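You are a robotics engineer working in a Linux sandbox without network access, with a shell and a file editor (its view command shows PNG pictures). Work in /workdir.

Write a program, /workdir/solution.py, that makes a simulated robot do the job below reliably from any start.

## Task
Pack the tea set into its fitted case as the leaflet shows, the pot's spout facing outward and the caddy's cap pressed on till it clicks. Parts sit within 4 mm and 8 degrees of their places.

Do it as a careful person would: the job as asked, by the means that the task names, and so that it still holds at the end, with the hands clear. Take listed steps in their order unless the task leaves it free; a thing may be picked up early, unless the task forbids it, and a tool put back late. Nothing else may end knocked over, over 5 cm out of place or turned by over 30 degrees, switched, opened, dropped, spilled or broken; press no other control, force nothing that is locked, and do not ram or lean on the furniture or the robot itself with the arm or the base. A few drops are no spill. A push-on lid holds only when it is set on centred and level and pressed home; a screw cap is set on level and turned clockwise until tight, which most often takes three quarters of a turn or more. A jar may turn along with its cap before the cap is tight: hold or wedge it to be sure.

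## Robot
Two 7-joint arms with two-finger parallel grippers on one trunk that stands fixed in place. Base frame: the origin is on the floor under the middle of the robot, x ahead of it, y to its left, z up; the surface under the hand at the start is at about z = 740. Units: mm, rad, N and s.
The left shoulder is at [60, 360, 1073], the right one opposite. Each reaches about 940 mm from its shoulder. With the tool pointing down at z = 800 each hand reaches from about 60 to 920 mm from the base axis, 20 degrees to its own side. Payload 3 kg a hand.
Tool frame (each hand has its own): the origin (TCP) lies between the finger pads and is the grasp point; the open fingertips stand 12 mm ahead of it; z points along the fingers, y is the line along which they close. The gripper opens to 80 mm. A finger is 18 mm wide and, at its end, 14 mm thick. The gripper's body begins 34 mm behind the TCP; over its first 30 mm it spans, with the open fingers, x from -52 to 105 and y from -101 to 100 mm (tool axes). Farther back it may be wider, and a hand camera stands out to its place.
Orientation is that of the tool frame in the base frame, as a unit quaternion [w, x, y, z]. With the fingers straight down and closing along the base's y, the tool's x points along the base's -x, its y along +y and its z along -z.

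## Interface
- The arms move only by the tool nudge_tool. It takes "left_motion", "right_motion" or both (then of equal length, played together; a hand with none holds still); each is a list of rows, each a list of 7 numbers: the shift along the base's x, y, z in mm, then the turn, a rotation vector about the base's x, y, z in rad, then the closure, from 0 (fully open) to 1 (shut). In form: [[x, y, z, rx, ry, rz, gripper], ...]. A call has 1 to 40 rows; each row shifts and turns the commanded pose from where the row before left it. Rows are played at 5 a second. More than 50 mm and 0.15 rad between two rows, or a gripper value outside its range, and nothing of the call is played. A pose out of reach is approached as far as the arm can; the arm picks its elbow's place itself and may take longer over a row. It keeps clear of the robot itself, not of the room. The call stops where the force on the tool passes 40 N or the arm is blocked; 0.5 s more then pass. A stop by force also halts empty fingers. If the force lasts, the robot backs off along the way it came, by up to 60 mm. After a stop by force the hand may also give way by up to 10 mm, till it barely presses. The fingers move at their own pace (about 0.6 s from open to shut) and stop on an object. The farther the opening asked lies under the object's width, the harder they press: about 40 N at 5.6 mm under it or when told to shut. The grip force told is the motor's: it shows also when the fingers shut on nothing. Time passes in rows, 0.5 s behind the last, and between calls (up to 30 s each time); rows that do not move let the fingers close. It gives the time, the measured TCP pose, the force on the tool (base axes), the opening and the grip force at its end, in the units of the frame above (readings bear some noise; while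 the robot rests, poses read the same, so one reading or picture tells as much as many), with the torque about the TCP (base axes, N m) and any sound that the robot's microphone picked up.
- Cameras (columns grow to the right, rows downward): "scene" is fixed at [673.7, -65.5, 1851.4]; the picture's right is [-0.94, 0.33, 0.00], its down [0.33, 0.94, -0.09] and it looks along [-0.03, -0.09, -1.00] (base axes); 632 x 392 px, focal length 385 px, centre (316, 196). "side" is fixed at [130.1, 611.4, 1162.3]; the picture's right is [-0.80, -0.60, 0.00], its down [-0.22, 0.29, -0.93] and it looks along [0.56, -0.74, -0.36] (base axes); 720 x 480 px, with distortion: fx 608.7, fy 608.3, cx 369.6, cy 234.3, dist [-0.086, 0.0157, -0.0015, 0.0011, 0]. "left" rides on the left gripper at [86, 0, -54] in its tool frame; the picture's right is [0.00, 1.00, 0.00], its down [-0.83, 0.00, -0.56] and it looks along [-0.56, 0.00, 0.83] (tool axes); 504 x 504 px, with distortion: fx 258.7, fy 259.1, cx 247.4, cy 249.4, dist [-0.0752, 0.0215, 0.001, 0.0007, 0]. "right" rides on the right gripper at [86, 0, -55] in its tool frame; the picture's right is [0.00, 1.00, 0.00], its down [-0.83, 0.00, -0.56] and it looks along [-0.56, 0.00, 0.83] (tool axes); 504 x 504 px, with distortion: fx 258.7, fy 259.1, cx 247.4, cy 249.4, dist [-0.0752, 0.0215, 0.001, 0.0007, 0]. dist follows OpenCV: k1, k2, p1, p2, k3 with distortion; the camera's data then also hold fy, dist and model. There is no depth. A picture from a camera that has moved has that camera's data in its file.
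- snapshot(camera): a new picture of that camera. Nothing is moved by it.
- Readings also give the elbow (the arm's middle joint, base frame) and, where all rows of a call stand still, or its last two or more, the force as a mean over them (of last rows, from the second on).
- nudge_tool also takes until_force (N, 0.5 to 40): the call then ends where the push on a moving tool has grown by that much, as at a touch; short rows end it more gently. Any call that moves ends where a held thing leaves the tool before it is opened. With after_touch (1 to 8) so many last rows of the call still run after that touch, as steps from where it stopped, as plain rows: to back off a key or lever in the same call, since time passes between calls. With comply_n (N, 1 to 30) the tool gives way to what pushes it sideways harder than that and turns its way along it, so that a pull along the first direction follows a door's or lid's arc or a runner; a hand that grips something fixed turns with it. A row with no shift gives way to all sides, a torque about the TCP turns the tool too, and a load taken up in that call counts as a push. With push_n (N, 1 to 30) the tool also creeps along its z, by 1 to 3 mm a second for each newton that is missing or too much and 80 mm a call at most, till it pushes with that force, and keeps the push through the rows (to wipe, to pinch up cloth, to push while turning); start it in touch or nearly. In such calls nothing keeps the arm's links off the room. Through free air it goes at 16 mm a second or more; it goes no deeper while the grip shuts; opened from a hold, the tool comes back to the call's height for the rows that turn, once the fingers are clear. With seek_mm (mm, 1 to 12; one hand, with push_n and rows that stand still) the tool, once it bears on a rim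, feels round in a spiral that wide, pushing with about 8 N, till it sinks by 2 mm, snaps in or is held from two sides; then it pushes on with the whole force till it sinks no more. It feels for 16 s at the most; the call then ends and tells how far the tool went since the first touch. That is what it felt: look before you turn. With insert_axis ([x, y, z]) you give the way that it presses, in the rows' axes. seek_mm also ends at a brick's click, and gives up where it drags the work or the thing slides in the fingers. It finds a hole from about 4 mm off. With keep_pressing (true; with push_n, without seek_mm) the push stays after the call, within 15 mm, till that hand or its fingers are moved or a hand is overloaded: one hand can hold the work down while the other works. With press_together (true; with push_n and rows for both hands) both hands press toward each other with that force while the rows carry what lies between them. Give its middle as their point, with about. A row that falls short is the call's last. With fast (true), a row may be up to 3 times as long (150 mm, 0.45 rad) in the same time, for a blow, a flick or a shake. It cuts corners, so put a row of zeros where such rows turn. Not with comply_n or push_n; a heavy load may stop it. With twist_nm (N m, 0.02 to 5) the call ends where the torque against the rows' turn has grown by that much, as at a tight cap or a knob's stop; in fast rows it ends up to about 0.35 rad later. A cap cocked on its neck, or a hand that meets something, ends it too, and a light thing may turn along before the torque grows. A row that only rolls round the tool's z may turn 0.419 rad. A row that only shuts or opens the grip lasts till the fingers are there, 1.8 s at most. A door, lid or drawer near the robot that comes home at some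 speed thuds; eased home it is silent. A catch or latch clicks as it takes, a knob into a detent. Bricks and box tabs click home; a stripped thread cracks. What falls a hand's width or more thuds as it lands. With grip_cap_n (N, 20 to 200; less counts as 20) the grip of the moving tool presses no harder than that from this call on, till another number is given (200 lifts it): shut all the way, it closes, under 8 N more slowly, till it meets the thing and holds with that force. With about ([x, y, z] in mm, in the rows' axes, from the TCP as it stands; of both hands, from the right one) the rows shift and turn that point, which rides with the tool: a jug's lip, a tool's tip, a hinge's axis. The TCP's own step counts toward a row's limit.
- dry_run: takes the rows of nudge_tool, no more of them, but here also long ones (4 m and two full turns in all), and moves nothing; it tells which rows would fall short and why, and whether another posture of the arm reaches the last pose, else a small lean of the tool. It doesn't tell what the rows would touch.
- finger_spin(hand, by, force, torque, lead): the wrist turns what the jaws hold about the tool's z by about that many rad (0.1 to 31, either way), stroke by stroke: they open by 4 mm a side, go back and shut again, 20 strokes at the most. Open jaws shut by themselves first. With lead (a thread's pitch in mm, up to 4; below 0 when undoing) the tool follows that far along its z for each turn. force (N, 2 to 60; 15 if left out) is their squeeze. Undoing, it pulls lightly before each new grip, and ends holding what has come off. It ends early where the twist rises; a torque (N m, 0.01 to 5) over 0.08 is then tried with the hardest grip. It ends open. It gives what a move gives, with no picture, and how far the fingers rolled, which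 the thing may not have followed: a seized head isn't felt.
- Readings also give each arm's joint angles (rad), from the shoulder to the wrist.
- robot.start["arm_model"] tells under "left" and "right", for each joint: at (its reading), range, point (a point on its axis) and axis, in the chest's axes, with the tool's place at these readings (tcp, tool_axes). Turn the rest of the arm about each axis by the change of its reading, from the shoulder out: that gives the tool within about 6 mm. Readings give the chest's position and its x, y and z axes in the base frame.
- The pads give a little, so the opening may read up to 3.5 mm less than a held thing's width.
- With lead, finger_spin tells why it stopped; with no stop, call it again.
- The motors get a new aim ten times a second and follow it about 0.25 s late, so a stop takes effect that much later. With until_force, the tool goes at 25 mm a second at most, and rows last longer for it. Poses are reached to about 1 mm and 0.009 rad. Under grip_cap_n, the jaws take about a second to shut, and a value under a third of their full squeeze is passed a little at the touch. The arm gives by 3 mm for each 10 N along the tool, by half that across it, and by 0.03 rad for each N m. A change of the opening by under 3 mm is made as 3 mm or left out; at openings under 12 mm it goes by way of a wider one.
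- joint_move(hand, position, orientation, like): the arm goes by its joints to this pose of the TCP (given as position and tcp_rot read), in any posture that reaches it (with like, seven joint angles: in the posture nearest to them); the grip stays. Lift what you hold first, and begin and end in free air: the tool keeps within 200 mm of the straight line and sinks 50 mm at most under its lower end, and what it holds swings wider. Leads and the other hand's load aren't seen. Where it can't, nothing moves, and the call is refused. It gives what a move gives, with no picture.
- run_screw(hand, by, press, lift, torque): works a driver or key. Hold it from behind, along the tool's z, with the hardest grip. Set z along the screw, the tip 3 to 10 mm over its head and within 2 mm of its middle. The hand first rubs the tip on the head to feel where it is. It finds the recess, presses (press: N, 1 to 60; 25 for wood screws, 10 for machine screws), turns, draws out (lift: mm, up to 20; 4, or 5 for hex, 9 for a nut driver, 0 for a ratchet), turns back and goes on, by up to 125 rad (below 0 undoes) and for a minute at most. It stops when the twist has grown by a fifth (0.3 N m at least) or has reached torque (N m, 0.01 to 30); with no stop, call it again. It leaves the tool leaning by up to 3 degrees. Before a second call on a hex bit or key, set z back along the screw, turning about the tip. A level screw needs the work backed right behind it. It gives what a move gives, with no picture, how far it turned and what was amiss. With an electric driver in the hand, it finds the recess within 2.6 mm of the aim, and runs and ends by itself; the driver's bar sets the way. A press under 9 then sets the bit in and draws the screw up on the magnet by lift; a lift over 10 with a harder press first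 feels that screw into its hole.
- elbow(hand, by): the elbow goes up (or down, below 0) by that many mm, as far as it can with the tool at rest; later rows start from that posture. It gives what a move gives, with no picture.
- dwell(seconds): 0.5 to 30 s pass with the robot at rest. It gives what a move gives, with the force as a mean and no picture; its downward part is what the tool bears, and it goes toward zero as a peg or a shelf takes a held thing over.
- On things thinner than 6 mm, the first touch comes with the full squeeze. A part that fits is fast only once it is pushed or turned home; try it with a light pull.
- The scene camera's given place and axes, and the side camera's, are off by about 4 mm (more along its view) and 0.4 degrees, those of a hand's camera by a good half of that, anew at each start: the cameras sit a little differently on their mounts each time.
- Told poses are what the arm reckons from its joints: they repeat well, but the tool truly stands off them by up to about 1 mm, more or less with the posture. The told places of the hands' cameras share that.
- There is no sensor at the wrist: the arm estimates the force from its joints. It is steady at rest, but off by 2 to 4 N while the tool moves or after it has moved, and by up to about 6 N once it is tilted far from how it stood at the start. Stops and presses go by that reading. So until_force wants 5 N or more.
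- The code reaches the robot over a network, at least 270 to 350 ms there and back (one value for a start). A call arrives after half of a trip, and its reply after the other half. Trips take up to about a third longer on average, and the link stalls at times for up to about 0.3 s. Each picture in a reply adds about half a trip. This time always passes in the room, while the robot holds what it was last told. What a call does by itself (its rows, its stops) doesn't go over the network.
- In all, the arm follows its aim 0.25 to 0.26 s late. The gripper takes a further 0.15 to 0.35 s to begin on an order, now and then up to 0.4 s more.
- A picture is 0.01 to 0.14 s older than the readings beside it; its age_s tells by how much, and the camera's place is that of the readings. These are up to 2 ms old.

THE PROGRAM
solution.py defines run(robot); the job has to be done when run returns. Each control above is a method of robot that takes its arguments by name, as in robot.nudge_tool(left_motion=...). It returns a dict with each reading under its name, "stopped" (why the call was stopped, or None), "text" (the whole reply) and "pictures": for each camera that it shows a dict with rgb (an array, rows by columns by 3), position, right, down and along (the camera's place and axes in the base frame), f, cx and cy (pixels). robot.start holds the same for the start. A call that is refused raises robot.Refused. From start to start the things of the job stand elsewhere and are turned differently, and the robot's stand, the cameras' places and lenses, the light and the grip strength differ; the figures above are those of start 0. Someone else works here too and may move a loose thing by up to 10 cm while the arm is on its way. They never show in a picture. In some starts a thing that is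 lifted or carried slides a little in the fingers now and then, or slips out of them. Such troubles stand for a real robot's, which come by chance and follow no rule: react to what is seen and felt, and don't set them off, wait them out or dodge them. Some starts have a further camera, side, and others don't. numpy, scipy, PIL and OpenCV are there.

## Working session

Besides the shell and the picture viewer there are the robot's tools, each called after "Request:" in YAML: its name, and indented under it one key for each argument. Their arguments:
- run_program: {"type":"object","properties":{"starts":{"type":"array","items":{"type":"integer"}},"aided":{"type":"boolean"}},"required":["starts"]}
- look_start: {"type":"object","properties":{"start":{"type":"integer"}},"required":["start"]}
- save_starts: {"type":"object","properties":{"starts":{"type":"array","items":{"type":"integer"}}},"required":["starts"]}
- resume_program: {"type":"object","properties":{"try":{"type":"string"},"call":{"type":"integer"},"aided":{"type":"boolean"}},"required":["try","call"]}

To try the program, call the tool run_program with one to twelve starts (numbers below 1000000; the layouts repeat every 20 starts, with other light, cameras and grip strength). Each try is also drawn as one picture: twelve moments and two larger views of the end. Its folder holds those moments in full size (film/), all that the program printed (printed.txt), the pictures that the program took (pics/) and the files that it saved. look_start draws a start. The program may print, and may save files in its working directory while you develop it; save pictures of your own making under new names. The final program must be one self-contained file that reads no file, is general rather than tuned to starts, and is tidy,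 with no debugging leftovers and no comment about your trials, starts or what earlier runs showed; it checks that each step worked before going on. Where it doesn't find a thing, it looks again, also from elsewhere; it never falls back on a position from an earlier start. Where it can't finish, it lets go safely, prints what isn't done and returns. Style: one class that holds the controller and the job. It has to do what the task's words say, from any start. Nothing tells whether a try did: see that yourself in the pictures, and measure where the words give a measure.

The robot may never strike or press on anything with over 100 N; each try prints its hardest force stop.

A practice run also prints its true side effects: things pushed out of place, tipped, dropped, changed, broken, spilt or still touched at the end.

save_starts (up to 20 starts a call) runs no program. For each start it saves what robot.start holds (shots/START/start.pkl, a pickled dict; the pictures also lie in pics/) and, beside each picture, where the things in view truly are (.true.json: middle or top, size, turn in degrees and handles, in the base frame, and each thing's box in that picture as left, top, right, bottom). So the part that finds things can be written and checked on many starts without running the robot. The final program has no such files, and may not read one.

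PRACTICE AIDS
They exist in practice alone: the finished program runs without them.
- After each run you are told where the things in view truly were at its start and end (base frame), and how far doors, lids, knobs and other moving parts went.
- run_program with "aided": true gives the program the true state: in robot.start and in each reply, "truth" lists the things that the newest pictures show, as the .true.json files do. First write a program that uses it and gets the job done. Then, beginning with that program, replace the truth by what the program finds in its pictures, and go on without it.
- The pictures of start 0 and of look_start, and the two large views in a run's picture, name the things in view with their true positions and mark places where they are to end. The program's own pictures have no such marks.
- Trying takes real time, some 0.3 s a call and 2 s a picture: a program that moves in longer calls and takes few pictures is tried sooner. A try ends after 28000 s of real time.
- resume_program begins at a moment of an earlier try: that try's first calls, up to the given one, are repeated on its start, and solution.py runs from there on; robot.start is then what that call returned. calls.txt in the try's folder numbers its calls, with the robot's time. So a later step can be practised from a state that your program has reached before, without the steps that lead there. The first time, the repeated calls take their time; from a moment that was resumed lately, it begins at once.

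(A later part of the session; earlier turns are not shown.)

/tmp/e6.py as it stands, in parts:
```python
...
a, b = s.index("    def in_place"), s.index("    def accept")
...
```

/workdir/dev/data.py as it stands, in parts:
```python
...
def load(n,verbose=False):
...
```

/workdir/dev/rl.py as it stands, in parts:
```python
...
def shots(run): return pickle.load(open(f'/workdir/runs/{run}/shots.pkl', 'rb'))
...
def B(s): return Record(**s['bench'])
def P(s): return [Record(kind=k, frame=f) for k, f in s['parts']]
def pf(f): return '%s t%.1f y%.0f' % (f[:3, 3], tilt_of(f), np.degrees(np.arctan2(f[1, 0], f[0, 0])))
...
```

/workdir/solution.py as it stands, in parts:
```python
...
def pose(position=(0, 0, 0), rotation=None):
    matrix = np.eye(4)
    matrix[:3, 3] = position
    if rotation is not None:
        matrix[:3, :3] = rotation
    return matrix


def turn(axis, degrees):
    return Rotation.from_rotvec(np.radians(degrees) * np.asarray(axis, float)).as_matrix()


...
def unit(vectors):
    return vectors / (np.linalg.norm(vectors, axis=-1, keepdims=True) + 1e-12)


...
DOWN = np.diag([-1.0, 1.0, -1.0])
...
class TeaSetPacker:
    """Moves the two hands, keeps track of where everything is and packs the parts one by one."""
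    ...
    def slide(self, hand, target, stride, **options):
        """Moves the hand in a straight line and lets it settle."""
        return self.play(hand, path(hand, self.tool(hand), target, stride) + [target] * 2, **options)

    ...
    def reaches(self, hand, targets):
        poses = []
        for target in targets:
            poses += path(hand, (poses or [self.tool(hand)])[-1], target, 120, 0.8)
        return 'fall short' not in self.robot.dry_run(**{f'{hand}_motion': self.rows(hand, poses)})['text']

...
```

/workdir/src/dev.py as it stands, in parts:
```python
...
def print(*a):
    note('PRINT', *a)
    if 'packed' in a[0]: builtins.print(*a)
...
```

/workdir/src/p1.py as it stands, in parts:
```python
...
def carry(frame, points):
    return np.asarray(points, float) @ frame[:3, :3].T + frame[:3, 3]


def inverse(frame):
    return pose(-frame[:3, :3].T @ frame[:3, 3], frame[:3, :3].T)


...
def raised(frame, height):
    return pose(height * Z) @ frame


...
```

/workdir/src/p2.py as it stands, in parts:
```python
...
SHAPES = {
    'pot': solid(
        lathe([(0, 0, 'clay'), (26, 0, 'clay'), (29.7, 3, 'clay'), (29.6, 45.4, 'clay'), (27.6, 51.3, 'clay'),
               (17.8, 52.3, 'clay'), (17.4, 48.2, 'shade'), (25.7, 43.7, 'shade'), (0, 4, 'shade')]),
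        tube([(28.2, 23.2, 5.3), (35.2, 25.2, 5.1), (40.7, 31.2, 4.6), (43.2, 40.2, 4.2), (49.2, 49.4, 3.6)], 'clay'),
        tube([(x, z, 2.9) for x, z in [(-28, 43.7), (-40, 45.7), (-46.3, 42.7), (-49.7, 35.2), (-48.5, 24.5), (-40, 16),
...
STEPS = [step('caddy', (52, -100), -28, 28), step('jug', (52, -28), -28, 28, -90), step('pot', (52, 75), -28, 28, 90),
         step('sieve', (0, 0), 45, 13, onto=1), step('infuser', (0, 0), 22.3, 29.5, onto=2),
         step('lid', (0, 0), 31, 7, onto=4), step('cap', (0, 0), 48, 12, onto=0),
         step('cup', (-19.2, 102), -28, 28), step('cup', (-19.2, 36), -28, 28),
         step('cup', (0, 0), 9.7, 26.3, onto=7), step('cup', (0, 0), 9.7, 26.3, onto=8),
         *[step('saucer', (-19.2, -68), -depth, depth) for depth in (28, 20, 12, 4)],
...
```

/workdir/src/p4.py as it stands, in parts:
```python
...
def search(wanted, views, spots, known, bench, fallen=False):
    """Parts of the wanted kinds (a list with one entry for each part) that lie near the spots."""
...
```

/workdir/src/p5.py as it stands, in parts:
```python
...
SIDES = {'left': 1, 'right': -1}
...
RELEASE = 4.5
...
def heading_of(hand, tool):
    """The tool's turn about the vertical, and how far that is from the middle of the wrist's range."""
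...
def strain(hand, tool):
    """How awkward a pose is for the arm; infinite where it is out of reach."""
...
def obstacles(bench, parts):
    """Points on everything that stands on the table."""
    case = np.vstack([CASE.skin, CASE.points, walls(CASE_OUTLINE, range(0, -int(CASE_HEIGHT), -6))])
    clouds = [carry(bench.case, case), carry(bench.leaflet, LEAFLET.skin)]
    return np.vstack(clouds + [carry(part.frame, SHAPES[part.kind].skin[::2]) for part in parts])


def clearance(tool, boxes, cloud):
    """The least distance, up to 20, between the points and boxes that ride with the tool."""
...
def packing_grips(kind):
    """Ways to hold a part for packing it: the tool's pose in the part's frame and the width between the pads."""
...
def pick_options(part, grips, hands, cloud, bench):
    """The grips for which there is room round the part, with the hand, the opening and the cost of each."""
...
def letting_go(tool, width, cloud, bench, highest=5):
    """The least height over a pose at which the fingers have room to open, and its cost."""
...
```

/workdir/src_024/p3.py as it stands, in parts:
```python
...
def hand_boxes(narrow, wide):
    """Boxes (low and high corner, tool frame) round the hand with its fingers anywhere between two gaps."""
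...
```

```bash
cd /workdir && cat > /tmp/t5.py <<'EOF'
exec(open('/workdir/dev/rl.py').read())
for run, kind, n in (('025_start15', 'tongs', 15), ('025_start19', 'brush', 16), ('025_start0', 'tongs', 15)):
    S = shots(run); s = [x for x in S if not x['load'] and x['packed'] == n][-1 if run != '025_start0' else 4]; parts = P(s); b = B(s)
    part = [p for p in parts if p.kind == kind][0]; cloud = obstacles(b, [p for p in parts if p is not part]); goal = b.case @ STEPS[n].frame
    print(run, pf(part.frame), 'case', pf(b.case))
    for p in parts:
        if p.kind in ('cup', 'saucer'): print('   ', p.kind, pf(inverse(b.case) @ p.frame))
    for g in packing_grips(kind):
        tool = goal @ g.tool
        print('  ', g.tool[:3, 3], 'w%.1f' % g.width, 'picks', [p.hand for p in pick_options(part, [g], SIDES, cloud, b)], 'strain', np.array([strain(h, tool) for h in SIDES]), 'head', np.array([heading_of(h, tool)[1] for h in SIDES]), letting_go(tool, g.width, cloud, b), np.array([clearance(raised(tool, d), hand_boxes(g.width - 1, g.width + RELEASE), cloud) for d in range(0, 9, 2)]))
EOF
python3 /tmp/t5.py; grep -A22 "^1330.2 plan" runs/025_start4/log.txt | cut -c1-330
```

```text
025_start15 [ 462.5 -175.   741.1] t0.0 y45 case [672.3 -50.  787.9] t0.0 y0
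    cup [-19.5 101.9 -26.2] t1.3 y1
    cup [-19.7  35.  -27.9] t0.1 y0
    cup [-19.9 101.8 -16.9] t1.3 y-60
    cup [-19.6  34.2 -18. ] t0.9 y-0
    saucer [-19.6 -68.8 -28.2] t0.7 y-90
    saucer [-19.  -68.5 -19.4] t0.4 y90
    saucer [-20.  -67.6 -11.7] t0.9 y-0
    saucer [-19.9 -67.8  -3.2] t0.2 y90
   [ 0.  0. 21.] w14.2 picks ['right'] strain [ 0. inf] head [ -12.3 -170.1] (4, 5.0) [-3. -1.  1.  3.  5.]
   [ 0.  0. 17.] w14.2 picks ['right'] strain [ 0. inf] head [ -12.3 -170.1] (0, inf) [-5.3 -5.  -3.  -1.   1. ]
   [-3.1  0.  20.5] w14.2 picks ['right'] strain [0.8 inf] head [ -12.5 -170.3] (0, inf) [-3.7 -3.  -1.2  0.1  2.1]
   [-1.7  0.  16.7] w14.2 picks ['right'] strain [0.8 inf] head [ -12.4 -170.2] (0, inf) [-5.3 -5.3 -3.9 -2.7 -1. ]
   [ 3.1  0.  20.5] w14.2 picks ['right'] strain [ 1. inf] head [ -12.1 -169.8] (0, inf) [-3.7 -3.  -1.2  0.7  2.2]
   [ 1.7  0.  16.7] w14.2 picks ['right'] strain [ 1. inf] head [ -12.2 -169.9] (0, inf) [-5.3 -5.3 -3.9 -2.8 -1. ]
   [ 0.  0. 21.] w14.2 picks ['left'] strain [inf  0.] head [167.7   9.9] (4, 5.0) [-3. -1.  1.  3.  5.]
   [ 0.  0. 17.] w14.2 picks ['left'] strain [inf  0.] head [167.7   9.9] (0, inf) [-5.3 -5.  -3.  -1.   1. ]
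   [ 3.1 -0.  20.5] w14.2 picks ['left'] strain [inf 0.8] head [167.9  10.2] (0, inf) [-3.7 -3.  -1.2  0.7  2.2]
   [ 1.7 -0.  16.7] w14.2 picks ['left'] strain [inf 0.8] head [167.8  10.1] (0, inf) [-5.3 -5.3 -3.9 -2.8 -1. ]
   [-3.1  0.  20.5] w14.2 picks ['left'] strain [inf 1.2] head [167.5   9.7] (0, inf) [-3.7 -3.  -1.2  0.1  2.1]
   [-1.7  0.  16.7] w14.2 picks ['left'] strain [inf 1.2] head [167.6   9.8] (0, inf) [-5.3 -5.3 -3.9 -2.7 -1. ]
025_start19 [ 594.8 -587.   738.5] t0.0 y-0 case [ 622.1 -100.9  785.2] t0.0 y-0
    cup [-18.8 101.4 -26.9] t1.3 y-15
    cup [-20.1  35.6 -27.3] t0.3 y0
    cup [-19.1 101.6 -17.1] t0.9 y0
    cup [-20.5  35.3 -18. ] t1.1 y0
    saucer [-20.  -67.9 -28. ] t1.1 y-91
    saucer [-20.1 -68.3 -19.8] t0.9 y-90
    saucer [-20.3 -67.9 -11.7] t0.9 y-0
    saucer [-18.8 -67.6  -3.6] t0.2 y-90
   [ 0.  0. 21.] w14.0 picks ['right'] strain [0.6 inf] head [   2.3 -156.5] (4, 5.0) [-3. -1.  1.  3.  5.]
   [ 0.  0. 17.] w14.0 picks ['right'] strain [0.6 inf] head [   2.3 -156.5] (0, inf) [-5.3 -5.  -3.  -1.   1. ]
   [-3.1  0.  20.5] w14.0 picks ['right'] strain [0.9 inf] head [   2.2 -156.8] (0, inf) [-3.7 -3.  -1.4  0.5  2.1]
   [-1.7  0.  16.7] w14.0 picks [] strain [0.9 inf] head [   2.2 -156.7] (0, inf) [-5.3 -5.3 -3.9 -2.2 -1. ]
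   [ 3.1  0.  20.5] w14.0 picks ['right'] strain [2.5 inf] head [   2.5 -156.2] (0, inf) [-3.7 -3.  -1.3  0.6  2.4]
   [ 1.7  0.  16.7] w14.0 picks [] strain [2.5 inf] head [   2.4 -156.3] (0, inf) [-5.3 -5.3 -3.9 -2.1 -1.1]
   [ 0.  0. 21.] w14.0 picks [] strain [inf  0.] head [-177.7   23.5] (4, 5.0) [-3. -1.  1.  3.  5.]
   [ 0.  0. 17.] w14.0 picks [] strain [inf  0.] head [-177.7   23.5] (0, inf) [-5.3 -5.  -3.  -1.   1. ]
   [ 3.1 -0.  20.5] w14.0 picks [] strain [inf 0.8] head [-177.5   23.8] (0, inf) [-3.7 -3.  -1.3  0.6  2.4]
   [ 1.7 -0.  16.7] w14.0 picks [] strain [inf 0.8] head [-177.6   23.7] (0, inf) [-5.3 -5.3 -3.9 -2.1 -1.1]
   [-3.1  0.  20.5] w14.0 picks [] strain [inf 0.8] head [-177.8   23.2] (0, inf) [-3.7 -3.  -1.4  0.5  2.1]
   [-1.7  0.  16.7] w14.0 picks [] strain [inf 0.8] head [-177.8   23.3] (0, inf) [-5.3 -5.3 -3.9 -2.2 -1. ]
025_start0 [597.  -81.9 777.5] t0.0 y-90 case [ 673.1 -149.9  784.7] t0.0 y-0
    cup [-19.9 101.9 -27.9] t0.9 y-0
    cup [-19.3  35.5 -27.7] t0.6 y-120
    cup [-20.1 101.9 -17.5] t0.7 y-1
    cup [-18.5  35.3 -17.4] t0.5 y0
    saucer [-19.7 -67.7 -28.3] t0.8 y-90
    saucer [-19.  -68.  -20.2] t0.3 y-90
    saucer [-19.3 -67.9 -12.4] t0.2 y-89
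    saucer [-19.8 -68.   -4.3] t0.3 y-0
   [ 0.  0. 21.] w14.2 picks ['left'] strain [0.3 inf] head [  -5.6 -162.4] (4, 5.0) [-3. -1.  1.  3.  5.]
   [ 0.  0. 17.] w14.2 picks [] strain [0.3 inf] head [  -5.6 -162.4] (0, inf) [-5.3 -5.  -3.  -1.   1. ]
   [-3.1  0.  20.5] w14.2 picks [] strain [0.8 inf] head [  -5.8 -162.7] (0, inf) [-3.7 -3.  -1.2  0.1  2.1]
   [-1.7  0.  16.7] w14.2 picks [] strain [0.8 inf] head [  -5.7 -162.6] (0, inf) [-5.3 -5.3 -3.9 -2.7 -1. ]
   [ 3.1  0.  20.5] w14.2 picks [] strain [1.8 inf] head [  -5.4 -162.2] (0, inf) [-3.7 -3.  -1.2  0.7  2.2]
   [ 1.7  0.  16.7] w14.2 picks [] strain [1.8 inf] head [  -5.5 -162.3] (0, inf) [-5.3 -5.3 -3.9 -2.8 -1. ]
   [ 0.  0. 21.] w14.2 picks ['right'] strain [inf  0.] head [174.4  17.6] (4, 5.0) [-3. -1.  1.  3.  5.]
   [ 0.  0. 17.] w14.2 picks [] strain [inf  0.] head [174.4  17.6] (0, inf) [-5.3 -5.  -3.  -1.   1. ]
   [ 3.1 -0.  20.5] w14.2 picks [] strain [inf 0.8] head [174.6  17.8] (0, inf) [-3.7 -3.  -1.2  0.7  2.2]
   [ 1.7 -0.  16.7] w14.2 picks [] strain [inf 0.8] head [174.5  17.7] (0, inf) [-5.3 -5.3 -3.9 -2.8 -1. ]
   [-3.1  0.  20.5] w14.2 picks [] strain [inf 0.8] head [174.2  17.3] (0, inf) [-3.7 -3.  -1.2  0.1  2.1]
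   [-1.7  0.  16.7] w14.2 picks [] strain [inf 0.8] head [174.3  17.4] (0, inf) [-5.3 -5.3 -3.9 -2.7 -1. ]
1330.2 plan 14 saucer right RELAY [ 628.5 -474.2  782.7] c51.3 lean 0 66 tilt 180 114 w65 open 80 head 90 90 call 720
1345.6   study #190 True [ 628.  -420.7  756.6] t180.0 y45 s0.66 e0.71 | truth d[-0.   0.3 -0.5] t180 y45.0
1345.6 plan 14 saucer right RELAY [ 628.5 -474.2  782.7] c51.3 lean 0 66 tilt 180 114 w65 open 80 head 90 90 call 727
1355.2   study #191 True [ 628.1 -420.5  756.6] t180.0 y45 s0.81 e0.87 | truth d[ 0.1  0.5 -0.5] t180 y45.0
1360.5   study #192 True [ 628.2 -419.6  756.3] t180.0 y45 s0.82 e0.88 | truth d[ 0.2  1.4 -0.8] t180 y45.0
1363.0   gap 63.2
1366.0    stop 737 right stopped in row 14 (right hand): the arm was blocked; the commanded pose is now the measured one [630.7, -461.5, 814.2] [0.0, 5.5, 2.0] gap 63.2 ['the right forearm leant on something, up to 12 N']
1369.5 PRINT Setback: the right hand was held up on its way.
1369.5 -- attempt at call 737
1369.5    stop 738 right None [630.6, -461.9, 855.2] [0.2, 5.1, 1.8] gap 63.2 ['the right forearm leant on something, up to 9 N']
1376.9   load #193 [-0.3  0.   0.2 -0.   0.2  0.2] e0.78 gap 63.2 err [ -25.2  302.   -38.2 -107.4  -44.1   29. ]
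1376.9    stop 743 right stopped in row 3 (right hand): the arm was blocked (forearm on something outside); the commanded pose is now the measured one [630.1, -468.0, 813.9] [1.3, 4.6, 1.1] gap 63.2 ['the right forearm leant on something, up to 43 N', 'hardest press of base, trunk or arm so far: 43 N']
1378.7    stop 744 right stopped in row 5 (right hand): the arm was blocked (forearm on something outside); the commanded pose is now the measured one [631.9, -468.4, 813.7] [1.0, 5.7, 1.4] gap 63.2 ['the right forearm leant on something, up to 46 N', 'hardest press of base, trunk or arm so far: 46 N']
1380.5   release [  28.2 -302.3   39.1  107.3   43.2  -28.3] [1.0, 5.7, 1.4] call 744
1380.5    stop 745 right None [631.9, -468.4, 813.6] [1.0, 5.8, 1.4] gap 75.2 ['the right forearm leant on something, up to 11 N', 'hardest press of base, trunk or arm so far: 46 N']
1381.8    stop 746 right None [632.0, -468.5, 813.6] [1.2, 5.6, 1.5] gap 75.2 ['the right forearm leant on something, up to 10 N', 'hardest press of base, trunk or arm so far: 46 N']
1382.8    stop 747 right None [631.9, -468.2, 844.7] [2.5, 5.2, 0.5] gap 75.2 ['the right forearm leant on something, up to 10 N', 'hardest press of base, trunk or arm so far: 46 N']
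1385.4    stop 749 right None [560.6, -478.8, 933.2] [-0.5, 2.2, 1.4] gap 80.0 ['hardest press of base, trunk or arm so far: 46 N']
1392.5    stop 752 right None [641.1, -394.3, 922.3] [0.2, 0.6, 1.6] gap 80.0 ['hardest press of base, trunk or arm so far: 46 N']
1395.8    stop 755 right None [690.1, -480.0, 913.9] [-0.7, 1.3, 0.7] gap 80.0 ['hardest press of base, trunk or arm so far: 46 N']
1399.0    stop 758 right None [640.6, -564.7, 921.6] [-0.5, 0.3, 1.6] gap 80.0 ['hardest press of base, trunk or arm so far: 46 N']
1402.1   case #194 True [ 0.8  0.2 -0.   0.  -0.  -0. ]
1402.1   near [ 631.5 -479.4  807.3] #197 []
```

```bash
cd /workdir && cat > dev/slips.py <<'EOF'
# true pad overlap at each pick, and whether the part slipped afterwards
exec(open('/workdir/dev/rl.py').read())
import glob, re, collections
R = collections.defaultdict(list)
for d in sorted(sum((glob.glob(f'/workdir/runs/{p}_start*') for p in sys.argv[1:]), [])):
    S = shots(d.split('/')[-1]); L = open(d + '/log.txt').read().split('\n'); cur = None; ev = []
    for line in L:
        m = re.search(r'plan \d+ (\w+) (\w+)', line)
        if m: kind, hand = m[1], m[2]
        m = re.search(r'study #(\d+)', line)
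        if m: n = int(m[1])
        m = re.match(r'\s*([\d.]+)\s+gap ([\d.]+)$', line)
        if m:
            s = S[n]; tcp = s['tool'][:3, 3]
            T = min((t for t in s['truth'] if t['name'].endswith(kind)), key=lambda t: np.linalg.norm(tcp - t['centre']), default=None)
            if T is None: cur = None; continue
            tip = carry(s['tool'], [(-9, 0, 12), (9, 0, 12)])[:, 2].min()
            cur = dict(t=float(m[1]), over=T['centre'][2] + SHAPES[kind].middle[2] - tip, slip=None, run=d[-11:], kind=kind, hand=hand, slid=0); R[kind].append(cur); ev.append(cur)
        m = re.match(r'\s*([\d.]+)\s+stop.*in row (\d+).*left the tool', line)
        if m and cur: cur['slip'] = (round(float(m[1]) - cur['t'], 1), int(m[2]))
        m = re.search(r'load #\d+ \[([^\]]*)\]', line)
        if m and cur:
            v = np.array(m[1].split(), float); cur['slid'] = max(cur['slid'], np.linalg.norm(v[:3]) + np.linalg.norm(v[3:]) / 2)
    print(d[-11:], len(ev), 'slips', [(e['kind'], round(e['over'], 1), e['slip']) for e in ev if e['slip']], 'slid', [(e['kind'], round(e['slid'])) for e in ev if e['slid'] > 4])
for k, a in R.items(): print(k, len(a), 'slips', sum(bool(e['slip']) for e in a), 'overlap', np.percentile([e['over'] for e in a], [0, 10, 50, 90]))
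EOF
python3 dev/slips.py 016 025 | sed 's/np.float64//g' | cut -c1-330
```

```text
/016_start1 18 slips [] slid [('tongs', 6), ('tongs', 4)]
016_start10 22 slips [('cup', (7.0), (2.9, 5)), ('saucer', (5.6), (2.9, 11)), ('saucer', (6.2), (3.0, 22))] slid []
016_start14 18 slips [('saucer', (5.3), (3.0, 15))] slid [('sieve', 7)]
016_start17 16 slips [] slid []
/016_start2 20 slips [] slid []
/016_start4 16 slips [] slid [('brush', 14)]
/016_start7 17 slips [] slid []
/016_start8 17 slips [] slid []
/025_start0 16 slips [] slid []
/025_start1 17 slips [] slid [('tongs', 8)]
025_start10 18 slips [] slid []
025_start11 16 slips [] slid []
025_start12 16 slips [] slid []
025_start13 18 slips [] slid []
025_start15 28 slips [] slid []
025_start16 16 slips [] slid []
025_start17 16 slips [] slid []
025_start18 17 slips [] slid []
025_start19 31 slips [('infuser', (6.6), (3.1, 13)), ('tongs', (7.5), (3.1, 11))] slid []
/025_start4 32 slips [('saucer', (4.9), (3.0, 10)), ('saucer', (4.1), (3.0, 14)), ('saucer', (4.8), (3.0, 11)), ('saucer', (4.6), (3.1, 12)), ('saucer', (5.3), (2.9, 15)), ('saucer', (4.8), (3.0, 6))] slid []
caddy 20 slips 0 overlap [21.6 22.1 24.7 27.1]
jug 20 slips 0 overlap [11.4 11.8 13.7 16.4]
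pot 21 slips 0 overlap [14.8 15.4 16.8 19. ]
sieve 28 slips 0 overlap [ 7.4  9.7 12.  18.5]
infuser 26 slips 1 overlap [ 4.2  5.1  7.  25.8]
lid 20 slips 0 overlap [ 5.4  7.3  8.9 10.8]
cup 82 slips 1 overlap [2.7 4.5 6.3 8.6]
saucer 101 slips 9 overlap [1.7 3.6 5.  6.6]
tongs 37 slips 1 overlap [3.3 3.9 7.5 9.3]
brush 30 slips 0 overlap [ 2.5  4.8  7.3 11.5]
```

View /workdir/runs/025_start4/film.png

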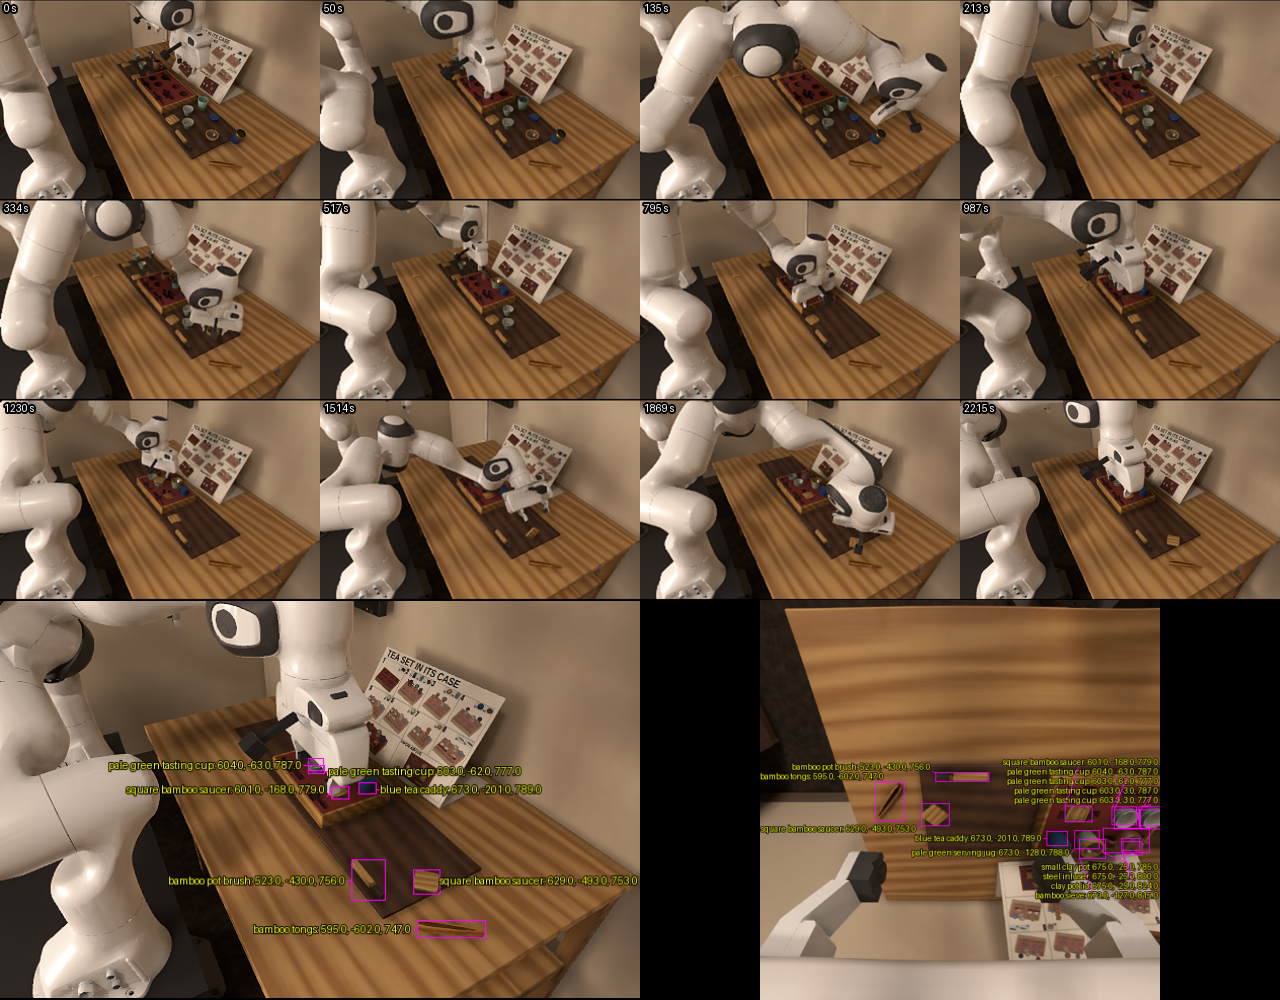

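```bash
cd /workdir && for r in 025_start4 016_start4 025_start19 016_start10 025_start10 016_start14 025_start0; do echo -n "$r: "; awk '/ plan /{k=$4} /  gap [0-9.]*$/{w=1} /load #/{if(w){s=$0; sub(/.*#[0-9]+ \[ */,"",s); sub(/\].*/,"",s); split(s,a," +"); printf "%s(%.1f,%.1f,%.0f) ", substr(k,1,3), a[1], a[3], a[5]; w=0}} /left the tool/{printf "%s:SLIP ", substr(k,1,3); w=0}' runs/$r/log.txt; echo; done; sed -n '440,446p;472,475p' runs/025_start4/calls.txt | cut -c1-400; ls runs/025_start4
```

```text
025_start4: cad(-0.0,0.2,0) jug(-0.0,-0.8,-0) pot(0.4,-0.3,-0) sie(-0.5,-0.5,-0) inf(-0.2,0.2,-0) lid(0.1,-0.1,0) cap(0.1,0.0,0) cup(0.2,-0.1,0) cup(-0.1,0.4,-0) cup(0.4,-0.1,0) cup(0.1,0.2,-0) sau(-0.7,0.1,0) sau:SLIP sau:SLIP sau:SLIP sau:SLIP sau(-0.5,0.3,0) sau:SLIP sau:SLIP sau(0.0,-0.0,0) sau(-0.2,0.1,0) sau(-0.3,0.2,0) sau(-0.1,0.1,0) sau(-0.1,0.2,-0) sau(-0.3,0.1,0) sau(-0.4,0.2,0) sau(-0.5,0.3,0) sau(-0.6,0.2,0) sau(-0.4,0.2,0) sau(-0.1,0.2,0) sau(-0.4,0.3,0) sau(-0.4,0.2,0) 
016_start4: cad(-0.2,-0.3,0) jug(0.5,-1.1,0) pot(0.3,0.1,0) sie(-0.0,-0.1,-0) inf(0.2,-0.1,-0) lid(0.1,-0.1,0) cap(1.0,-0.2,1) cup(0.2,-0.2,0) cup(-0.4,-0.2,-0) cup(-0.5,-0.1,0) cup(0.3,-0.1,0) sau(-0.8,0.1,0) sau(-0.4,0.2,0) sau(0.3,0.1,0) sau(-0.9,0.2,0) ton(0.3,-0.4,-0) bru(7.2,1.1,13) 
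025_start19: cad(-0.7,-0.1,-1) jug(0.0,-0.2,-0) pot(0.3,-0.1,0) sie(0.5,0.1,-0) inf:SLIP inf(-0.5,0.2,-0) lid(0.2,-0.1,-0) cap(-0.1,0.1,0) cup(0.5,-0.3,0) cup(-0.3,0.2,-0) cup(0.0,-0.1,0) cup(-0.1,0.2,0) sau(-0.4,0.2,0) sau(-0.4,0.2,0) sau(0.1,-0.1,0) sau(0.1,-0.1,0) ton:SLIP ton(0.3,0.1,0) bru(0.7,0.1,0) bru(-0.1,0.1,0) bru(-0.1,0.2,0) bru(-0.1,0.2,0) bru(0.1,0.1,0) bru(-0.2,0.1,0) bru(-0.1,0.2,0) bru(-0.0,0.1,0) bru(-0.1,0.2,0) bru(-0.1,0.1,0) bru(-0.1,0.1,0) bru(-0.2,0.1,0) bru(0.0,0.1,0) bru(-0.1,0.1,0) 
016_start10: cad(0.2,1.5,-1) jug(0.6,-0.2,0) pot(0.3,-0.0,0) sie(-0.0,0.1,0) inf(0.1,0.1,-0) inf(0.2,-0.1,0) lid(-0.2,-0.0,-0) cap(0.2,-0.0,0) cup(-0.1,-0.1,0) cup(-0.2,-0.2,0) cup:SLIP cup(-0.3,0.0,0) cup(0.0,0.3,-0) cup(0.2,0.1,0) sau:SLIP sau(-0.2,0.0,0) sau:SLIP sau(-0.6,3.0,-0) sau(-0.1,-0.0,-0) sau(0.2,-0.0,-0) sau(-0.1,0.0,0) ton(-0.1,-0.0,0) bru(0.2,0.1,-0) 
025_start10: cad(-0.4,-0.1,-1) jug(0.0,0.2,0) pot(-0.0,-0.0,-0) sie(0.1,0.1,0) inf(-1.1,0.2,0) inf(-0.3,0.2,-0) lid(-0.1,0.0,0) cap(-0.0,0.0,0) cup(0.1,-0.0,0) cup(-0.2,-0.1,0) cup(0.3,-0.0,0) cup(-0.3,0.1,0) sau(-1.7,-0.4,-0) sau(-0.1,0.0,0) sau(0.0,0.1,0) sau(-0.6,3.2,1) ton(0.0,0.2,0) ton(0.3,-0.2,-0) bru(0.0,0.2,-0) 
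016_start14: cad(-0.2,0.1,-0) jug(0.7,-0.3,0) pot(0.3,0.1,0) sie(-0.1,0.0,0) inf(-0.0,-0.0,0) lid(-1.5,0.1,-4) cap(0.2,0.0,0) sie(-2.8,4.5,3) sie(-0.0,-0.1,0) sie(-0.4,0.3,0) sie(0.0,0.0,0) sie(0.1,-0.1,0) cup(0.1,-0.1,1) cup(-0.0,-0.0,-0) cup(0.2,0.2,-0) cup(0.3,0.1,0) sau(-0.4,0.2,0) sau(-0.4,0.2,0) sau:SLIP 
025_start0: cad(-0.6,-0.1,-1) jug(-0.1,0.0,-0) pot(0.2,0.1,-0) sie(-0.1,-0.0,-0) inf(-0.5,0.5,-0) lid(0.1,-0.0,0) cap(0.1,-0.0,0) cup(-0.1,0.0,0) cup(-0.4,0.2,-0) cup(0.1,0.1,0) cup(0.1,-0.1,0) sau(-0.5,0.2,0) sau(0.1,0.3,0) sau(-0.2,0.1,0) sau(-0.4,0.1,0) ton(0.0,-0.1,-0) bru(0.1,0.2,-0) 
440 804.5 s nudge_tool
441 804.9 s snapshot
442 807.0 s nudge_tool
443 808.2 s nudge_tool
444 810.0 s nudge_tool
445 812.5 s nudge_tool
446 814.7 s nudge_tool
472 855.9 s nudge_tool
473 857.7 s nudge_tool
474 861.1 s nudge_tool
475 863.3 s nudge_tool
calls.txt
film
film.png
log.txt
pics
printed.txt
shots.pkl
solution.py
states.pkl
```

```bash
cd /workdir && for r in runs/010_start* runs/013_start*; do grep -h "slipped" $r/log.txt | awk -v r=$r '{print r, $1, $5}'; done | tr '\n' ';'; echo; python3 - <<'EOF'
import pickle, glob
st = pickle.load(open(sorted(glob.glob('/workdir/shots/*/start.pkl'))[0], 'rb'))
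print(st['arm_model']['right']); print([k for k in st])
EOF
sed -n '733,738p' runs/025_start4/calls.txt
```

```text
runs/010_start2 982.6 the;runs/010_start4 144.7 the;runs/010_start7 911.1 the;runs/010_start7 1050.4 the;
{'at': [0.11188, -0.50126, 0.07819, 2.55481, 0.04206, 1.08751, 0.16057], 'range': [[-2.86234, 2.86234], [-1.72788, 1.72788], [-2.86234, 2.86234], [0.10472, 3.03687], [-2.86234, 2.86234], [-0.57596, 3.12414], [-3.64774, 2.07694]], 'point': [[60.0, -360.0, 0.0], [60.0, -360.0, 0.0], [-90.9, -377.0, 277.1], [-20.0, -362.5, 316.6], [352.9, -298.5, 211.1], [352.9, -298.5, 211.1], [439.7, -284.4, 104.1]], 'axis': [[0.0, 0.0, 1.0], [-0.1117, 0.9937, 0.0], [-0.4776, -0.0537, 0.8769], [-0.1794, 0.9831, -0.0376], [0.8739, 0.1418, -0.4649], [-0.1603, 0.9871, -0.0003], [-0.0002, -0.0003, -1.0]], 'slides': [False, False, False, False, False, False, False], 'tcp': [439.7, -284.4, 4.1], 'tool_axes': [[-1.0, -0.0003, 0.0002], [-0.0003, 1.0, -0.0003], [-0.0002, -0.0003, -1.0]]}
['stopped', 'text', 'time_s', 'left_position', 'left_tcp_rot', 'left_wrist_force', 'left_torque', 'left_finger_gap', 'left_gripper_force', 'left_joint angles', 'left_elbow', 'right_position', 'right_tcp_rot', 'right_wrist_force', 'right_torque', 'right_finger_gap', 'right_gripper_force', 'right_joint angles', 'right_elbow', 'chest position', 'chest axes', 'pictures', 'arm_model']
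733 1360.8 s snapshot
734 1363.0 s nudge_tool
735 1364.2 s nudge_tool
736 1366.0 s nudge_tool
737 1369.5 s nudge_tool
738 1371.9 s nudge_tool
```

```bash
cd /workdir && grep -h "slipped\|left the" runs/010_start*/log.txt | cut -c1-90 | head -8; python3 - <<'EOF'
import pickle, glob
st = pickle.load(open(sorted(glob.glob('/workdir/shots/*/start.pkl'))[0], 'rb'))
src = ''.join(open(f'/workdir/src/p{i}.py').read() for i in range(1, 7))
src += '''
np.set_printoptions(precision=0, suppress=True, linewidth=200)
MODEL = %r
def fk(reading, hand):
    m = MODEL[hand]; f = pose(reading['chest position'], np.array(reading['chest axes']).T); pts = []
    for at, q, p, a in zip(m['at'], reading[hand + '_joint angles'], m['point'], m['axis']):
        pts.append(carry(f, p)); f = f @ pose(p) @ pose(rotation=turn(unit(np.array(a)), np.degrees(q - at))) @ pose(-np.array(p))
    return np.array(pts + [carry(f, m['tcp'])])
def run(robot):
    out = open('log.txt', 'w')
    me = TeaSetPacker.__new__(TeaSetPacker); me.robot, me.reading = robot, robot.start
    me.offset = {h: np.zeros(3) for h in SIDES}; me.opening = {'left': 80, 'right': 0}; me.load = None; me.clicked = False; me.bench = None
    print('has model', 'arm_model' in robot.start, file=out)
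    def show(tag):
        p = fk(me.reading, 'right'); t = me.tool('right')[:3, 3]
        print(tag, 'elbow', p[3] - t, 'wrist', p[5] - t, 'fk err', p[7] - t, 'q', np.degrees(me.reading['right_joint angles']), file=out, flush=True)
    show('start')
    me.slide('right', pose((600, -470, 960), DOWN), 30)
    for lean, sign in ((66, 1), (84, 1), (66, -1)):
        for heading in (90, 45, 0, -45, -90, -135, 135):
            for place in ((600, -470, 920), (380, -330, 920)):
                t = pose(place, turn(Z, heading) @ turn(Y, -sign * lean) @ DOWN)
                if strain('right', t) == np.inf or (lean, sign) == (66, -1) and place[0] < 500: continue
                if not me.reaches('right', [t]): print(lean * sign, heading, place, 'short', file=out); continue
                ok = me.slide('right', t, 45); show('%%d %%d %%s %%s back %%s' %% (lean * sign, heading, place[0], ok, -207 * t[:3, 2]))
                if fk(me.reading, 'right')[5, 2] < place[2] - 207 * t[2, 2] + 20:
                    me.reading = robot.elbow(hand='right', by=200); show('      elbow up')
                me.slide('right', pose(place, turn(Z, heading) @ DOWN) if strain('right', pose(place, turn(Z, heading) @ DOWN)) < np.inf else pose((600, -470, 960), DOWN), 45)
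''' % st['arm_model']
open('/workdir/solution.py', 'w').write(src)
EOF
python3 -c "import solution"
```

```text
 976.3    stop 464 left stopped in row 16 (left hand): the held thing left the tool; the c
 982.6 PRINT Trying again: the saucer slipped out of the fingers.
 139.7    stop 80 right stopped in row 11 (right hand): the held thing left the tool; the 
 144.7 PRINT Trying again: the caddy slipped out of the fingers.
 907.0    stop 456 left stopped in row 7 (left hand): the held thing left the tool; the co
 911.1 PRINT Trying again: the saucer slipped out of the fingers.
1046.0    stop 533 right stopped in row 7 (right hand): the held thing left the tool; the 
1050.4 PRINT Trying again: the tongs slipped out of the fingers.
```

Request:
resume_program:
  try: "025_start4"
  call: 736

```text
start 4: the program ran to its end; ended at 1569 s after 72 calls; force stops 0; side effects: none; picture: runs/026_start4/film.png
truly, at the start (base frame, mm): small clay pot middle [710.0, 145.0, 775.0], turned -82.0 degrees; steel infuser middle [739.0, 292.0, 768.0], turned 103.0 degrees; clay pot lid middle [628.0, 100.0, 761.0], turned -90.0 degrees; pale green serving jug middle [715.0, -305.0, 778.0], turned -90.0 degrees; bamboo sieve middle [635.0, -475.0, 760.0], turned -90.0 degrees; blue tea caddy middle [716.0, -538.0, 775.0], turned -72.0 degrees; pale green tasting cup middle [625.0, 190.0, 767.0], turned -90.0 degrees; pale green tasting cup middle [635.0, 313.0, 767.0], turned 111.0 degrees; pale green tasting cup middle [630.0, -305.0, 767.0], turned -90.0 degrees; pale green tasting cup middle [580.0, -376.0, 767.0], turned 177.0 degrees; square bamboo saucer middle [545.0, 105.0, 753.0], turned -96.0 degrees; square bamboo saucer middle [349.0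, 259.0, 744.0], turned 166.0 degrees; square bamboo saucer middle [545.0, 275.0, 753.0], turned -88.0 degrees; square bamboo saucer middle [545.0, -305.0, 753.0], turned -84.0 degrees; bamboo tongs middle [595.0, -602.0, 747.0], turned 142.0 degrees; bamboo pot brush middle [522.0, -430.0, 756.0], turned -90.0 degrees
truly, at the end (base frame, mm): small clay pot middle [675.0, -25.0, 785.0], turned -90.0 degrees; steel infuser middle [676.0, -25.0, 800.0], turned 99.0 degrees; clay pot lid middle [676.0, -25.0, 824.0], turned -95.0 degrees; pale green serving jug middle [675.0, -128.0, 788.0], turned -87.0 degrees; bamboo sieve middle [675.0, -128.0, 815.0], turned -110.0 degrees; blue tea caddy middle [675.0, -201.0, 789.0], turned -73.0 degrees; pale green tasting cup middle [604.0, 2.0, 777.0], turned -94.0 degrees; pale green tasting cup middle [603.0, 2.0, 787.0], turned 105.0 degrees; pale green tasting cup middle [605.0, -63.0, 777.0], turned -82.0 degrees; pale green tasting cup middle [605.0, -63.0, 787.0], turned -178.0 degrees; square bamboo saucer middle [604.0, -169.0, 763.0], turned 180.0 degrees; square bamboo saucer middle [603.0, -168.0, 771.0], turned 0.0 degrees; square bamboo saucer middle [604.0, -168.0, 779.0], turned 180.0 degrees; square bamboo saucer middle [637.0, -470.0, 753.0], turned -45.0 degrees; bamboo tongs middle [595.0, -602.0, 747.0], turned 142.0 degrees; bamboo pot brush middle [522.0, -430.0, 756.0], turned -90.0 degrees
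```

```bash
cd /workdir; cut -c1-190 runs/026_start4/log.txt; cat runs/026_start4/printed.txt | head
```

```text
has model True
start elbow [-335.  238.  428.] wrist [-62.  63. 207.] fk err [-0. -0. -0.] q [  51.   55.  -58.  116.   66.   50. -136.]
66 90 600 True back [  -0. -189.   84.] elbow [-268.  107.  334.] wrist [ -39. -157.  155.] fk err [0. 0. 0.] q [  13.   46.  -52.  103.   76.  113. -153.]
66 90 380 True back [  -0. -189.   84.] elbow [-220.    8.  461.] wrist [ -28. -155.  160.] fk err [-0.  0. -0.] q [  71.   14.  -94.  155.   66.   89. -162.]
66 45 600 True back [-134. -134.   84.] elbow [-325.  185.  387.] wrist [-154.  -74.  147.] fk err [ 0. -0.  0.] q [  39.   37.  -69.  134.  110.   88. -140.]
66 0 600 True back [-189.   -0.   84.] elbow [-383.  320.  348.] wrist [-170.   75.  127.] fk err [ 0. -0. -0.] q [  71.   49.  -78.  145.  158.   55. -122.]
66 -45 600 True back [-134.  134.   84.] elbow [-396.  401.  193.] wrist [-94. 200.  42.] fk err [ 0.  0. -0.] q [ 78.  78. -70. 126. 149.   2. -58.]
      elbow up elbow [-390.  396.  208.] wrist [-85. 201.  56.] fk err [ 0.  0. -0.] q [ 76.  75. -71. 125. 157.   1. -69.]
66 -90 600 True back [ -0. 189.  84.] elbow [-407.  408.  149.] wrist [-87. 195.  70.] fk err [ 0.  0. -0.] q [ 81.  88. -78. 126.  29.  44.  80.]
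      elbow up elbow [-374.  333.  324.] wrist [-78. 172. 123.] fk err [1. 0. 0.] q [ 70.  52. -69. 126. -27.  43. 118.]
66 135 600 True back [ 134. -134.   84.] elbow [-270.  -22.  284.] wrist [  81. -141.  155.] fk err [-0. -0.  0.] q [ -30.   52.   12.   70.   19.  118. -152.]
66 135 380 True back [ 134. -134.   84.] elbow [-178.  -75.  442.] wrist [  91. -129.  161.] fk err [ 0. -0.  0.] q [ -23.   13.   10.  135.   28.   93. -162.]
84 90 600 True back [  -0. -206.   22.] elbow [-324.  -55.  335.] wrist [ -52. -199.   91.] fk err [-0. -1. -0.] q [ -40.   42.   10.   99.   56.  101. -144.]
84 90 380 True back [  -0. -206.   22.] elbow [-194.  -99.  447.] wrist [ -23. -197.  107.] fk err [ 0. -0.  0.] q [ -28.   12.   -1.  150.   60.   93. -165.]
84 45 600 True back [-146. -146.   22.] elbow [-380.   -6.  412.] wrist [-164. -114.  102.] fk err [ 1. -0.  0.] q [ -40.   23.    9.  132.   98.   75. -155.]
84 0 600 True back [-206.   -0.   22.] elbow [-399.   57.  442.] wrist [-196.    6.  110.] fk err [ 0. -1. -0.] q [ -26.   13.    9.  147.  161.   64. -176.]
84 -45 (600, -470, 920) short
84 -90 600 True back [ -0. 206.  22.] elbow [-413.  408.  117.] wrist [-88. 204.  35.] fk err [-0. -0. -1.] q [ 81.  93. -76. 124.   9.  45.  98.]
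      elbow up elbow [-387.  390.  218.] wrist [-79. 201.  64.] fk err [0. 0. 0.] q [ 75.  73. -71. 124. -19.  47. 118.]
84 135 600 True back [ 146. -146.   22.] elbow [-281.  -88.  140.] wrist [  89. -197.   64.] fk err [ 0. -0.  0.] q [ -50.   86.   65.   49.   -6.  135. -119.]
84 135 380 True back [ 146. -146.   22.] elbow [-241. -338.  224.] wrist [  88. -198.   61.] fk err [-0. -0. -0.] q [ -90.   72.   71.  130.   -7.   95. -116.]
-66 90 600 True back [  0. 189.  84.] elbow [-361.  273.  374.] wrist [-67. 165. 137.] fk err [ 0. -0.  0.] q [-121.  -39.  122.  124.  -45.   51.  -49.]
-66 45 600 True back [134. 134.  84.] elbow [-285.  288.  254.] wrist [ 68. 175. 123.] fk err [-1. -0. -0.] q [-132.  -65.  118.   90.    0.   93.  -60.]
-66 0 600 True back [189.  -0.  84.] elbow [-219.  141.  203.] wrist [159.  47. 152.] fk err [ 0.  0. -0.] q [-163.  -72.  127.   52.   21.  135.  -33.]
-66 -45 600 True back [ 134. -134.   84.] elbow [-213.  119.  163.] wrist [114. -99. 167.] fk err [0. 1. 0.] q [-164.  -88.   91.   62.   83.  155.   -5.]
-66 -90 600 True back [   0. -189.   84.] elbow [-240.  159.  272.] wrist [ -39. -157.  156.] fk err [-0. -0. -0.] q [-156.  -63.  109.  103.   91.  129.   25.]
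-66 135 600 True back [-134.  134.   84.] elbow [-358.  339.  298.] wrist [-191.  117.   20.] fk err [ 0.  0. -0.] q [-115.  -55.  122.  145.   41.  -30. -144.]
      elbow up elbow [-349.  321.  313.] wrist [-184.  128.   13.] fk err [ 0. -1.  0.] q [-119.  -51.  127.  143.   48.  -33. -153.]
```

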